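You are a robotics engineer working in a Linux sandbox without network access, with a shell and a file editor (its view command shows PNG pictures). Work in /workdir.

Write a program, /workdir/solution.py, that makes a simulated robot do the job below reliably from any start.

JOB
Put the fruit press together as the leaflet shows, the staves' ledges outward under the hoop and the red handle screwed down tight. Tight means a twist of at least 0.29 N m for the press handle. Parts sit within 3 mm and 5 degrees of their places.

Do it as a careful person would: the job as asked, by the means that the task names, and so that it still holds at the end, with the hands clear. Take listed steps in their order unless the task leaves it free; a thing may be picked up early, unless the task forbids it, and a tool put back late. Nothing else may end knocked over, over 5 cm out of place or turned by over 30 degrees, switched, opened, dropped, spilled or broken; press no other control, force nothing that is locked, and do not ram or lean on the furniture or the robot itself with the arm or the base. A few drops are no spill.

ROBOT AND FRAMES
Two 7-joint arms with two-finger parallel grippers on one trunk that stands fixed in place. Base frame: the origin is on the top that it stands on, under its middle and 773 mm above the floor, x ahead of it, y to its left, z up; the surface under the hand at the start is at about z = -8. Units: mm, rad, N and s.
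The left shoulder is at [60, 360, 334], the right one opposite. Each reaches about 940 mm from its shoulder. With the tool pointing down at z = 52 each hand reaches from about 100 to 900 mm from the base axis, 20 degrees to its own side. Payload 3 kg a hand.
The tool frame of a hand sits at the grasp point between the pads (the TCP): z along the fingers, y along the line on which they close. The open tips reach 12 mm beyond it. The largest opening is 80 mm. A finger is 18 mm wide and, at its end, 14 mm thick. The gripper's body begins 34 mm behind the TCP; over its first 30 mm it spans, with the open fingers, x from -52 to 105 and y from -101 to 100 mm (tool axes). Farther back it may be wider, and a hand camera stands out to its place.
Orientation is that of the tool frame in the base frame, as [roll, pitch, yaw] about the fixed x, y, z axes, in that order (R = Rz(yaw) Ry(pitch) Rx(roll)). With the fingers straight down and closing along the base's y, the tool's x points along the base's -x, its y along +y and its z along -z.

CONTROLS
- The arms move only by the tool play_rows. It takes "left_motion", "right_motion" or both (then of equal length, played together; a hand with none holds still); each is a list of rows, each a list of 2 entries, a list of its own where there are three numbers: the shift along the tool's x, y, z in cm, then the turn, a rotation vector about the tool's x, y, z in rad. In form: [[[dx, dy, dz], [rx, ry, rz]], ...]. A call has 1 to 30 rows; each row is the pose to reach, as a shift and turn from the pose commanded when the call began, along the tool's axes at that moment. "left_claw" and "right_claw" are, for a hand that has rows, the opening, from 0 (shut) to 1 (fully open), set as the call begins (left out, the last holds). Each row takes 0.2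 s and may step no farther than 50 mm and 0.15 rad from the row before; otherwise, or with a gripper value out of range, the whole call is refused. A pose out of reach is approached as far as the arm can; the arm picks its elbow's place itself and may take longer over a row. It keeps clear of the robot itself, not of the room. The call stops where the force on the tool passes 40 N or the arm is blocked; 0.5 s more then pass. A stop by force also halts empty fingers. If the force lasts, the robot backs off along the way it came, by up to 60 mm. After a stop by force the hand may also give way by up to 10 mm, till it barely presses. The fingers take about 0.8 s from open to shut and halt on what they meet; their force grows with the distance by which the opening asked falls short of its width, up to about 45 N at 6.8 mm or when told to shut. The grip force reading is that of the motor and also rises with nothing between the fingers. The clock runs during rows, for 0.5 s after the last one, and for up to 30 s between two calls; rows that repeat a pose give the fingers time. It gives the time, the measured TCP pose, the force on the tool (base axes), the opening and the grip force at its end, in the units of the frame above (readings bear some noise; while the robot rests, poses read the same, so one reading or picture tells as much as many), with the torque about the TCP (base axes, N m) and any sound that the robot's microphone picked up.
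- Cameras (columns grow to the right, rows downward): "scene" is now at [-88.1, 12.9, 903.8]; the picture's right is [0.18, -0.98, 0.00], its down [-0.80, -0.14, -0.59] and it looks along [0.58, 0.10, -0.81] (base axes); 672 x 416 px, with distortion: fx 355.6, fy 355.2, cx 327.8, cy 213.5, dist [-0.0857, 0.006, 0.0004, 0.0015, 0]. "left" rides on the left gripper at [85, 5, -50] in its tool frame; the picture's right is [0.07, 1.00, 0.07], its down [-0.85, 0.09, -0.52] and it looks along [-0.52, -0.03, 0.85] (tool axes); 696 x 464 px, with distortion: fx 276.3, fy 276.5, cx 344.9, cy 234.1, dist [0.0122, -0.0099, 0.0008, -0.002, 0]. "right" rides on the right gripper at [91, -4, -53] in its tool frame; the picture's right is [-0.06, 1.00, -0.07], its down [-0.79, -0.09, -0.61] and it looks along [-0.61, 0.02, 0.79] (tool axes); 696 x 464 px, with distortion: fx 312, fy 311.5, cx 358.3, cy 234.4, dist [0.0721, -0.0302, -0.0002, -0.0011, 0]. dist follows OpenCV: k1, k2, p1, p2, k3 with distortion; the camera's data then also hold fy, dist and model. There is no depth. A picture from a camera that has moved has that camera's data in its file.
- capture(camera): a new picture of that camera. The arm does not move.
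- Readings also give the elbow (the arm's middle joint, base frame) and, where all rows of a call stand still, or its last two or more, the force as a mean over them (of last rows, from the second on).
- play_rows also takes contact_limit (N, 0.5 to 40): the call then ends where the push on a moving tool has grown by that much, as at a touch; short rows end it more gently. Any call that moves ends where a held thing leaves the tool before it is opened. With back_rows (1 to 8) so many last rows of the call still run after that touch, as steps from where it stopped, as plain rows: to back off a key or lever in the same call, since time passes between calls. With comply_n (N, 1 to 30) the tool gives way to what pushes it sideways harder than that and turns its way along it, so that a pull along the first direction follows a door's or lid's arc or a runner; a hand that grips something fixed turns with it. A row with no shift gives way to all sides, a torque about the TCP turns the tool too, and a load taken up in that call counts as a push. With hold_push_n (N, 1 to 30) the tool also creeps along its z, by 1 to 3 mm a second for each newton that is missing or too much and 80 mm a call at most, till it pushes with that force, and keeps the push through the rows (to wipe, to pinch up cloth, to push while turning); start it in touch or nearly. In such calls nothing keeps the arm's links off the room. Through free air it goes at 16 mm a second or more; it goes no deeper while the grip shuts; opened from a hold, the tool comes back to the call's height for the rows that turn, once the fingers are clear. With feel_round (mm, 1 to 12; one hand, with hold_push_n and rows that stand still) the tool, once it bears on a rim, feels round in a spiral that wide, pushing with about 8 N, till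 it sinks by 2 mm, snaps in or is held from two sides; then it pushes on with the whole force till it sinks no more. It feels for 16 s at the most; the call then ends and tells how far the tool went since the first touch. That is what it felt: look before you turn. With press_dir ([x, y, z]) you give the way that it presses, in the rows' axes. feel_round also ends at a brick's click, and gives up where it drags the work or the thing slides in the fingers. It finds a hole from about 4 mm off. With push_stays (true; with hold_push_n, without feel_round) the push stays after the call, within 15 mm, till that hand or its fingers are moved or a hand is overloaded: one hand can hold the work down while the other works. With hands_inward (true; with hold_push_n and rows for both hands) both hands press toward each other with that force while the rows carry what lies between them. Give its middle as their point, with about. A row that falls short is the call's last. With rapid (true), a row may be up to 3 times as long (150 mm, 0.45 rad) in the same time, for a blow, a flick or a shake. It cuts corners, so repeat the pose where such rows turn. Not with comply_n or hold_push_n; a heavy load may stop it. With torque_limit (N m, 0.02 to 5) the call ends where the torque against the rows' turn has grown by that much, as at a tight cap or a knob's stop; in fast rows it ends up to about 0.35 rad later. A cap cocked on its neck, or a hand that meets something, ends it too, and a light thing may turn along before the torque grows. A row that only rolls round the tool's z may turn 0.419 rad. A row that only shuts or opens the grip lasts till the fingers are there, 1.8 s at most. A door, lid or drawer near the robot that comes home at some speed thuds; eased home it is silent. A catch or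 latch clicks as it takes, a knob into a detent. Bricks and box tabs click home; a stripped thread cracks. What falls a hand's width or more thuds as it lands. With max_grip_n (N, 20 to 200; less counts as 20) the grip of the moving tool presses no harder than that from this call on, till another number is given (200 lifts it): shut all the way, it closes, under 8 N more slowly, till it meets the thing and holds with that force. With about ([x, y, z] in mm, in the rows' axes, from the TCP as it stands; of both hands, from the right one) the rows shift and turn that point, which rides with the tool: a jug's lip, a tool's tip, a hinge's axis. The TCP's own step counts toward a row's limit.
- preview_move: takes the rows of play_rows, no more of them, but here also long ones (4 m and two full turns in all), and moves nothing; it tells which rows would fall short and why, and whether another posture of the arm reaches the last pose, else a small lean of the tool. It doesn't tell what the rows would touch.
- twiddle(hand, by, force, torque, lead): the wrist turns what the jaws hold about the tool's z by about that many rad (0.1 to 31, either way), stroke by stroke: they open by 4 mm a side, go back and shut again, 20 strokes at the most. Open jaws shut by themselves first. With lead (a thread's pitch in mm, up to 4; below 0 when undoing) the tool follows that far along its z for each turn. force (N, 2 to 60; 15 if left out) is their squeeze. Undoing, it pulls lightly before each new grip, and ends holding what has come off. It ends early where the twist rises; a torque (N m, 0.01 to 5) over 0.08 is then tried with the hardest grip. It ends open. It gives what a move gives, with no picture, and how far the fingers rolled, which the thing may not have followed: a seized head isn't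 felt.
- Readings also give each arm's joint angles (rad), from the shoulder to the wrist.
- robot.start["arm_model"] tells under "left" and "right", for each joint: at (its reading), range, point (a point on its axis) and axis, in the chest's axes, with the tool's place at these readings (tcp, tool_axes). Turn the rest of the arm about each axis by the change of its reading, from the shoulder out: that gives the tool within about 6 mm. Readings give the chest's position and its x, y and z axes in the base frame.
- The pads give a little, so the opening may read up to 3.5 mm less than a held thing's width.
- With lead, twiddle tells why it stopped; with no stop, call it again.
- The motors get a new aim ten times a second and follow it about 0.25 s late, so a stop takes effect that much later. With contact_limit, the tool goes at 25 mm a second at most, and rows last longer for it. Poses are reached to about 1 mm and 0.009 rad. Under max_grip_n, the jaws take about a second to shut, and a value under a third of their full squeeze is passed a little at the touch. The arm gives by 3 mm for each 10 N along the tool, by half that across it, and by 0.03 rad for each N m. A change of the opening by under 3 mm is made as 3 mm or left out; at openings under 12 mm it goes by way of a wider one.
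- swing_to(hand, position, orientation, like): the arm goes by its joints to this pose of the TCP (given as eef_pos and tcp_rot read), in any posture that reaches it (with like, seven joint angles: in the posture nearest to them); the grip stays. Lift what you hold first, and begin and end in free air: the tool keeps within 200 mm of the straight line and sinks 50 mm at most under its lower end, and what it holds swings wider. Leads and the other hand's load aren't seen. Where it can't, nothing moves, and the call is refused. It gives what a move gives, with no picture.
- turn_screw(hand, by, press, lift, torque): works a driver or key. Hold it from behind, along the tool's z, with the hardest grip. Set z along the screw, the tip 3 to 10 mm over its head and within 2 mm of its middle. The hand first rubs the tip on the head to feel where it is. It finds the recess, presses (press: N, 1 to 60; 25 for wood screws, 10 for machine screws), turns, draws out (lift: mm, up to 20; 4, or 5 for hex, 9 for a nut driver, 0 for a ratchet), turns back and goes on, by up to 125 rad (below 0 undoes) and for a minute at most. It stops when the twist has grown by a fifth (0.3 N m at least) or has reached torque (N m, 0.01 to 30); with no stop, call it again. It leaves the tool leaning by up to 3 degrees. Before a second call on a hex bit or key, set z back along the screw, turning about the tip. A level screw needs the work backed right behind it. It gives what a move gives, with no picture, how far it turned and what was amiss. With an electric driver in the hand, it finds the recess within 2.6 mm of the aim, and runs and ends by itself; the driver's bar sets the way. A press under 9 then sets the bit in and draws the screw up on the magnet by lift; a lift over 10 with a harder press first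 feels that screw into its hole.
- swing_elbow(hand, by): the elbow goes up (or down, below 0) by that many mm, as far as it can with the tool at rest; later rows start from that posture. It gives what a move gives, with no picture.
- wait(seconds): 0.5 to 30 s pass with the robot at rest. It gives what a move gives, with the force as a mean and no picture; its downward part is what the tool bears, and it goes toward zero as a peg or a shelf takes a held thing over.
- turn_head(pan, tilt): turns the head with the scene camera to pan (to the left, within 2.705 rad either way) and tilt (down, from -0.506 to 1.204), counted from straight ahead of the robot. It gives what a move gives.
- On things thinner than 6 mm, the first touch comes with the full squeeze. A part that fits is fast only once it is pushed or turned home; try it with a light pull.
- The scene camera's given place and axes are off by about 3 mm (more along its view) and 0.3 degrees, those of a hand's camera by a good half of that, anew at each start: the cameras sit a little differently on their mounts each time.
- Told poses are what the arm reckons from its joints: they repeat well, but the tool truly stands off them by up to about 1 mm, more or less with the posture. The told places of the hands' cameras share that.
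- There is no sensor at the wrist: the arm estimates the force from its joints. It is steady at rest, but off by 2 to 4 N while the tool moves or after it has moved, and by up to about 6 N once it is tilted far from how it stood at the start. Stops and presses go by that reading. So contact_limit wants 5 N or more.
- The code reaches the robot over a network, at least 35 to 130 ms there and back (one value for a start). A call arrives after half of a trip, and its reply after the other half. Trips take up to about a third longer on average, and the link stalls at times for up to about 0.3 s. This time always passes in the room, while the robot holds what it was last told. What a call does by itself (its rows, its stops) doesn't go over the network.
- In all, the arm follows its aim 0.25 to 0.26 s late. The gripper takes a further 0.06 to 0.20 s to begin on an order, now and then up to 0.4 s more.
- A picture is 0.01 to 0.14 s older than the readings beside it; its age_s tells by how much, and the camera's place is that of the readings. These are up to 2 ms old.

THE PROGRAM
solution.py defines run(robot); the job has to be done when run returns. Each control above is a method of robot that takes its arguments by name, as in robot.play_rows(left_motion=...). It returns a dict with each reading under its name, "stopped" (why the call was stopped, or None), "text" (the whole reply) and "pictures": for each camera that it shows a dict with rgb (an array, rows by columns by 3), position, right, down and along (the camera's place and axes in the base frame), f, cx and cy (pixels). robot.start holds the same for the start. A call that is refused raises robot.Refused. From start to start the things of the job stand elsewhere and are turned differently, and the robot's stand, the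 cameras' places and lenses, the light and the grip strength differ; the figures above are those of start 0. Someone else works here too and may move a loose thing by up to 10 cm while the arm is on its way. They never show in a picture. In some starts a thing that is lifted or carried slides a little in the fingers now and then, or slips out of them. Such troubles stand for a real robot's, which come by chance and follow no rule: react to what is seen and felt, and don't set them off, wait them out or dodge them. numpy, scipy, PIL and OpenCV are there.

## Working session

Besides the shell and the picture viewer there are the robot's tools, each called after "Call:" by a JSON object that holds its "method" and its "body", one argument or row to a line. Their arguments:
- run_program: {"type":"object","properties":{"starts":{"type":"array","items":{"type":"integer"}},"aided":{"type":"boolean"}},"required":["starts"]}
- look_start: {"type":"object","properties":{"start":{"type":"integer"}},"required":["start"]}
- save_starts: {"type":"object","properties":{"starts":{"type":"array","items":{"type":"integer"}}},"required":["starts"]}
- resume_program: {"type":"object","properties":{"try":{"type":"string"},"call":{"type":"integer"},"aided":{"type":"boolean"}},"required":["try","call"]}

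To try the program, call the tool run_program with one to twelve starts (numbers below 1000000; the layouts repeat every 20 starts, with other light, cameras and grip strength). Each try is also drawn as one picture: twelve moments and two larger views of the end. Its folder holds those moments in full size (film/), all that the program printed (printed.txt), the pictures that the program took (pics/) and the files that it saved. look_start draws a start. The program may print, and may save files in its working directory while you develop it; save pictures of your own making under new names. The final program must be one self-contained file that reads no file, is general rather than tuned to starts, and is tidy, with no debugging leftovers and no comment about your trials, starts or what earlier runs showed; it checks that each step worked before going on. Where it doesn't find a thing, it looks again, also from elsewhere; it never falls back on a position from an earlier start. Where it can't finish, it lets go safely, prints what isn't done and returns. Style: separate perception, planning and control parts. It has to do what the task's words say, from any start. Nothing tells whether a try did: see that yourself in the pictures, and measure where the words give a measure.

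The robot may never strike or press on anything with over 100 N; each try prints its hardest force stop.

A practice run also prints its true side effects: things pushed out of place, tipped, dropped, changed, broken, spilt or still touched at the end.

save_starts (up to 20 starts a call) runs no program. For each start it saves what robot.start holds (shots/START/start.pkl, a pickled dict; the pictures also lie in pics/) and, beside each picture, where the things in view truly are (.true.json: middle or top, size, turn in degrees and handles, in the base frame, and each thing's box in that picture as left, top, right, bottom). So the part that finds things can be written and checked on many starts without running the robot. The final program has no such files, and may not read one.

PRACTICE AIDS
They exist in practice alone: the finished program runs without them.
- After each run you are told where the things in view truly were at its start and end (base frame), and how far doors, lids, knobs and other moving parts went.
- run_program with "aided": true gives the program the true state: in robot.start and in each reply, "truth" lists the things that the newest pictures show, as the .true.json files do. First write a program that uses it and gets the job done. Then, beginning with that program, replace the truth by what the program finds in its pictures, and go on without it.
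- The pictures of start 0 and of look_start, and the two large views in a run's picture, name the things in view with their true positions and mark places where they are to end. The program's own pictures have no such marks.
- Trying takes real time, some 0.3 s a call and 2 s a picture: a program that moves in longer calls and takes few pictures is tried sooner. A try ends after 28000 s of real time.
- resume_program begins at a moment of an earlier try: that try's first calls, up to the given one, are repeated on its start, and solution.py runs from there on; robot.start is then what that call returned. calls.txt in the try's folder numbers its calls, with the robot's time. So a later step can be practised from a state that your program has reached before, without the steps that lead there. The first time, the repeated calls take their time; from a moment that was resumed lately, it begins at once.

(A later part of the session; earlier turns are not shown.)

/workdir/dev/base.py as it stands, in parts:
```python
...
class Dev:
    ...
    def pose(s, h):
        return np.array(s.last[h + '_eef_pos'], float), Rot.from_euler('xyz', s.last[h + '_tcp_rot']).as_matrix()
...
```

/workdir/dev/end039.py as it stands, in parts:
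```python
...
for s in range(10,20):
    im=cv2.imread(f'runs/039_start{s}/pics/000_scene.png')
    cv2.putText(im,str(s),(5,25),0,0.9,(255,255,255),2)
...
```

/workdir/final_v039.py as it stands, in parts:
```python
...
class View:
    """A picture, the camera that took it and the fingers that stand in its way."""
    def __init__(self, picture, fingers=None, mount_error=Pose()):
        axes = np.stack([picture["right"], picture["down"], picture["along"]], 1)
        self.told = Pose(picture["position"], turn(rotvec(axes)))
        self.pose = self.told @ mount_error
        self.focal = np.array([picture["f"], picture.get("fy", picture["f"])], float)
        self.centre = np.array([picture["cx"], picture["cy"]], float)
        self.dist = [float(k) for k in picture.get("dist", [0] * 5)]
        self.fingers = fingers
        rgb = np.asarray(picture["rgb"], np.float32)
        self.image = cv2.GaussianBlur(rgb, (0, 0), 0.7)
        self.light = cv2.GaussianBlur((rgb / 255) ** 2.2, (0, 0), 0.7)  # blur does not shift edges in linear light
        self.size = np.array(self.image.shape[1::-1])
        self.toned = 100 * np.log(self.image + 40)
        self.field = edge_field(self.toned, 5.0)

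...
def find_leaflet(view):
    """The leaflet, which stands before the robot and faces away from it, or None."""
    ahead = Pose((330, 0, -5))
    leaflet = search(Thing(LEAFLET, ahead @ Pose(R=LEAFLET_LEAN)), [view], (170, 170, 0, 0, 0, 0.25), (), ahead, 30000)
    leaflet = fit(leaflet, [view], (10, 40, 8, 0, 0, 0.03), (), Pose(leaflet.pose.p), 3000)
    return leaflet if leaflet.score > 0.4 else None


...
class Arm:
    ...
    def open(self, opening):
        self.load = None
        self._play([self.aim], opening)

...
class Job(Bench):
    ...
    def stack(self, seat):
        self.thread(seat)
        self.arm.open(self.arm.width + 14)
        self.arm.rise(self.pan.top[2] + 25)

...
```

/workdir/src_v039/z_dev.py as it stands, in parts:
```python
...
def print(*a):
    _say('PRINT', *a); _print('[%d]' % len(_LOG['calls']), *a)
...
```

View /workdir/dev/start039.png

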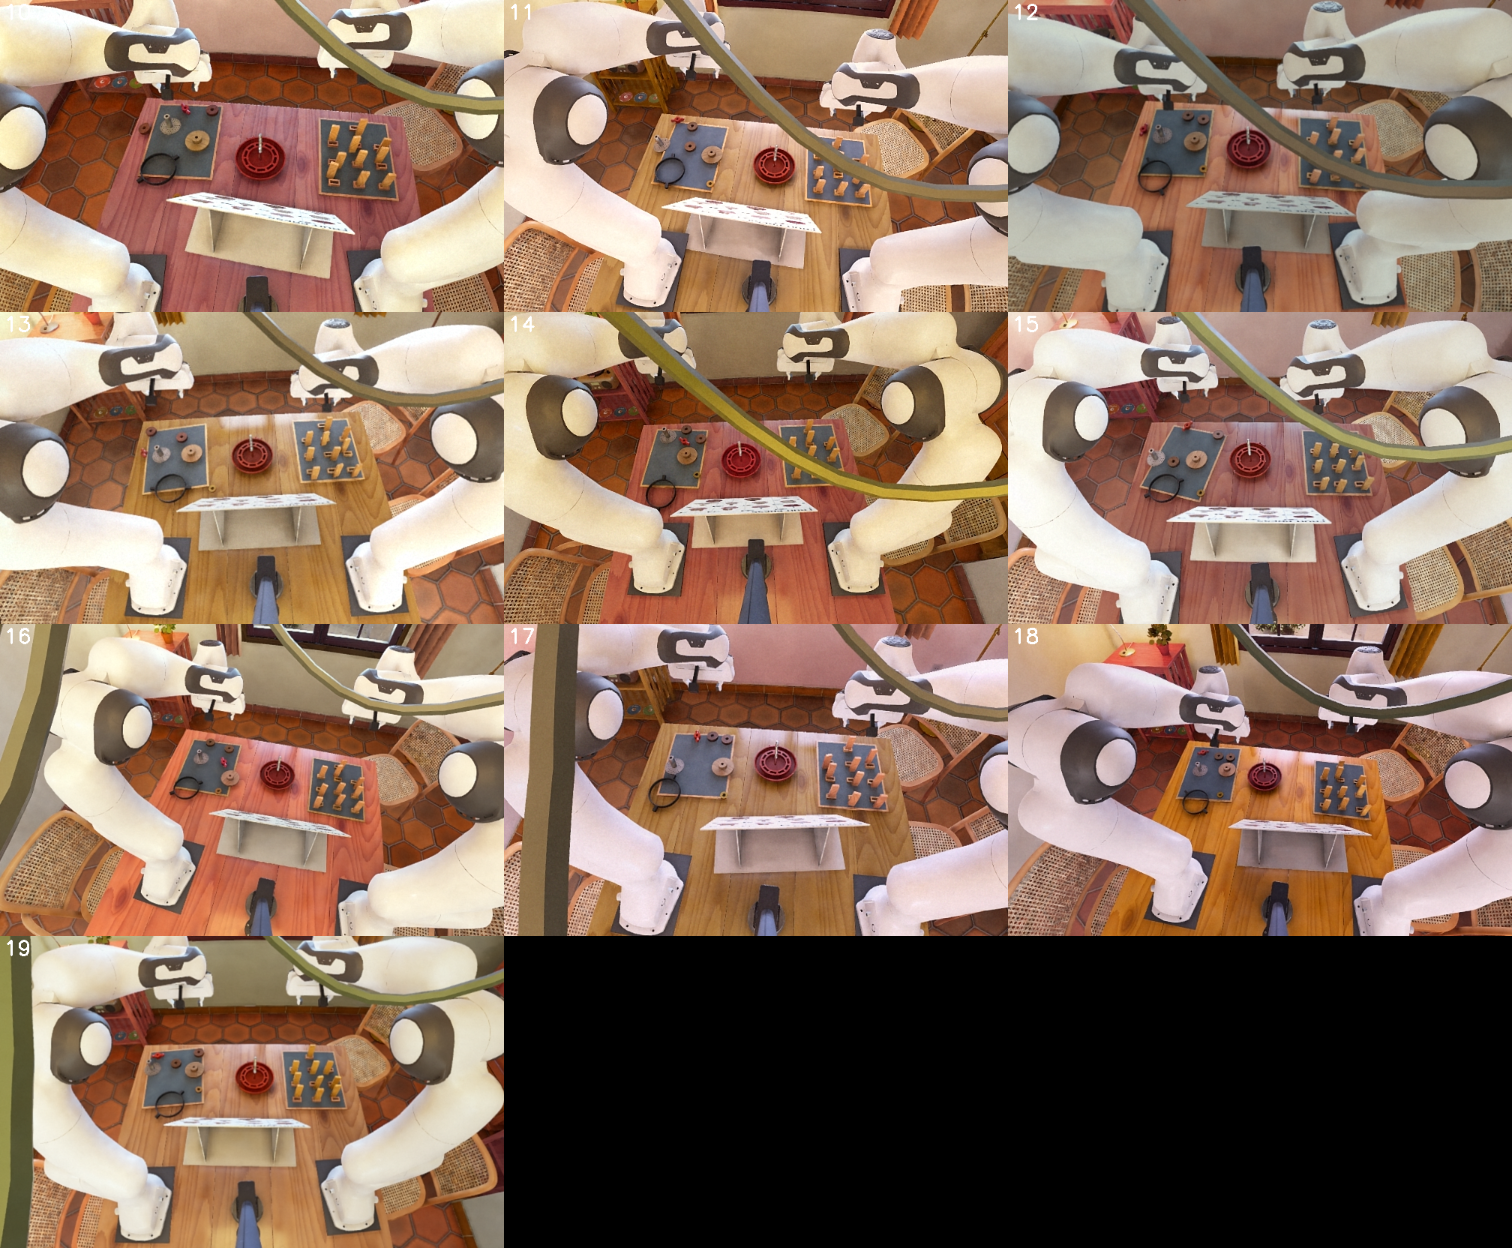

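```bash
cd /workdir; cat > dev/leaf039.py <<'E'
import cv2, glob, json, sys, numpy as np
sys.path.insert(0,'/workdir')
import final_v039 as S
def load(f):
    d=json.load(open(f[:-4]+'.json')); d['rgb']=cv2.imread(f)[...,::-1].copy(); return d
def proj(d,P):
    R=np.array([d['right'],d['down'],d['along']]); q=(P-np.array(d['position']))@R.T
    K=np.array([[d['f'],0,d['cx']],[0,d.get('fy',d['f']),d['cy']],[0,0,1]])
    uv=cv2.projectPoints(q.reshape(-1,3),np.zeros(3),np.zeros(3),K,np.array(d.get('dist',[0]*5),float))[0].reshape(P.shape[:-1]+(2,))
    ok=(q[...,2]>30)&(np.hypot(q[...,0],q[...,1])<1.6*q[...,2])&(uv[...,0]>0)&(uv[...,0]<695)&(uv[...,1]>0)&(uv[...,1]<463)
    return uv,ok
tiles=[]
for s in range(10,20):
    L=S.find_leaflet(S.View(load(f'runs/039_start{s}/pics/000_scene.png')))
    def grid(n,m):
        y,z=np.meshgrid(np.linspace(-220,220,n),np.linspace(310,-5,m))
        return L.pose(np.stack([0*y,y,z],-1))
    G=grid(23,16); best=[]
    for f in glob.glob(f'runs/039_start{s}/pics/*t.json'):
        d=json.load(open(f)); uv,ok=proj(d,G)
        a=np.diff(uv,axis=1)[:-1]; b=np.diff(uv,axis=0)[:,:-1]
        area=a[...,0]*b[...,1]-a[...,1]*b[...,0]
        best.append(((np.sqrt(np.clip(area,0,400))*ok[:-1,:-1]).sum(),f[:-5]+'.png'))
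    f=max(best)[1]; d=load(f); uv,ok=proj(d,grid(440,315))
    im=cv2.remap(d['rgb'][...,::-1],uv[...,0].astype('f4'),uv[...,1].astype('f4'),cv2.INTER_CUBIC); im[~ok]=0
    im=np.ascontiguousarray(im); cv2.putText(im,str(s),(395,25),0,0.8,(0,0,255),2); tiles.append(im); print(f)
tiles+=[0*tiles[0]]*2
cv2.imwrite('dev/leaf039.jpg',np.vstack([np.hstack(tiles[i:i+3]) for i in range(0,12,3)]),[cv2.IMWRITE_JPEG_QUALITY,85])
E
python3 dev/leaf039.py
```

```text
runs/039_start10/pics/458_left.png
runs/039_start11/pics/416_left.png
runs/039_start12/pics/074_right.png
runs/039_start13/pics/074_right.png
runs/039_start14/pics/427_left.png
runs/039_start15/pics/253_right.png
runs/039_start16/pics/076_right.png
runs/039_start17/pics/074_right.png
runs/039_start18/pics/075_right.png
runs/039_start19/pics/404_left.png
```

View /workdir/dev/leaf039.jpg

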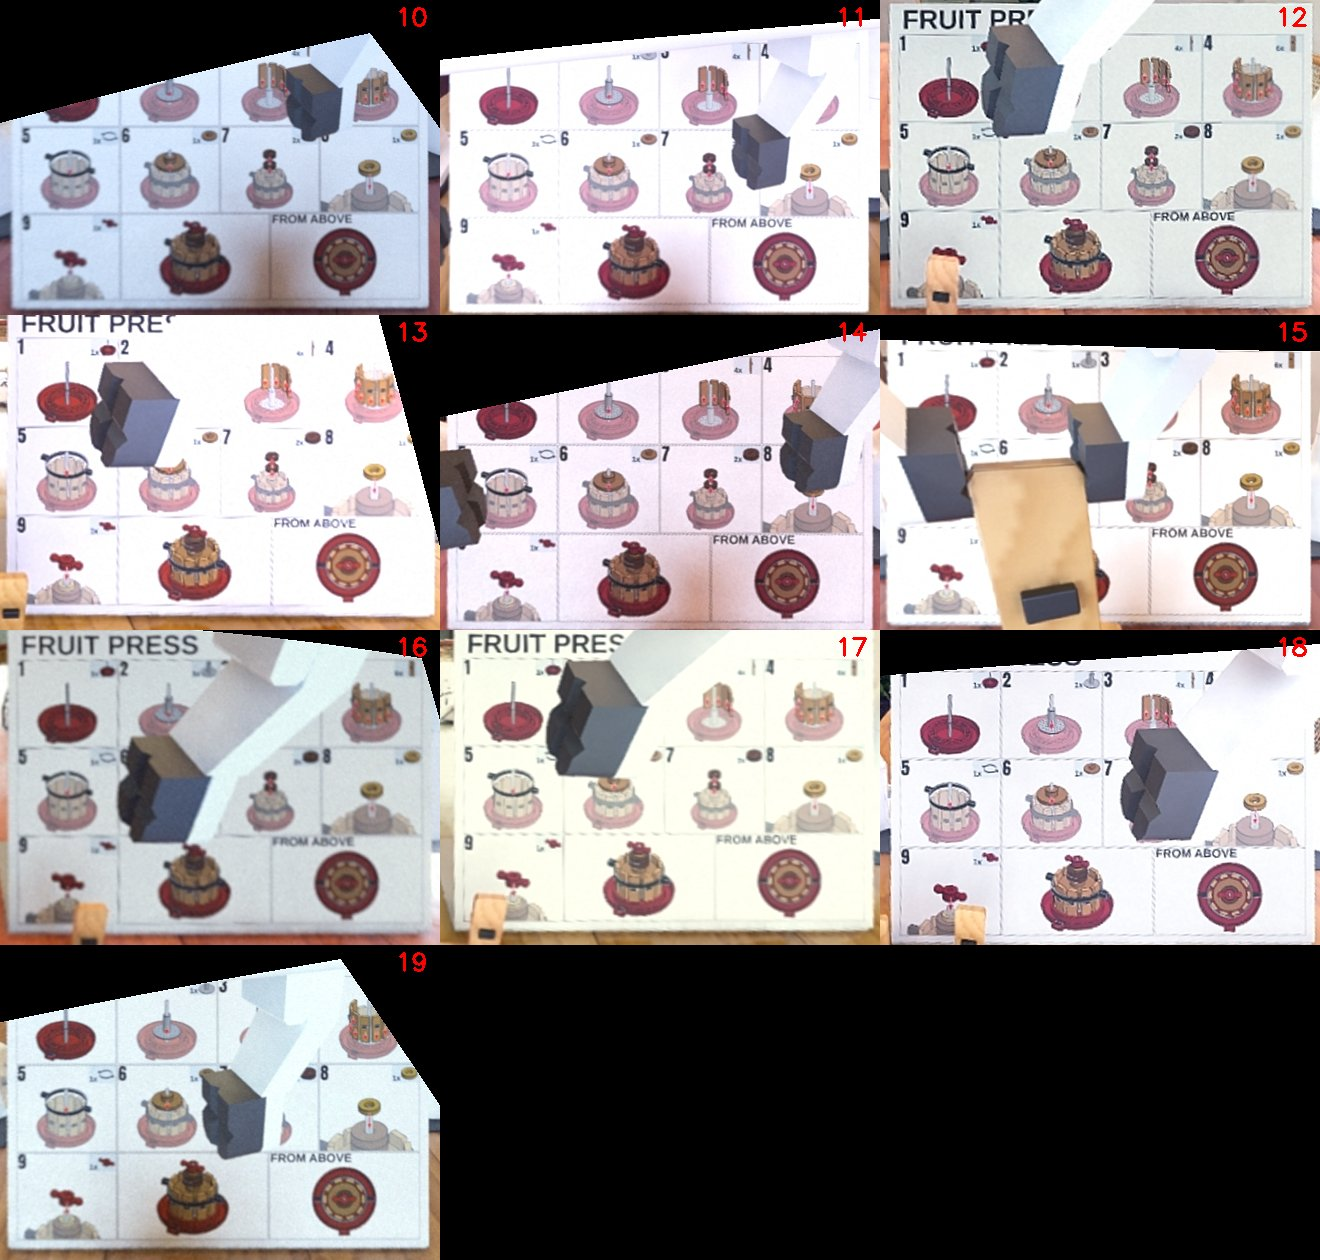

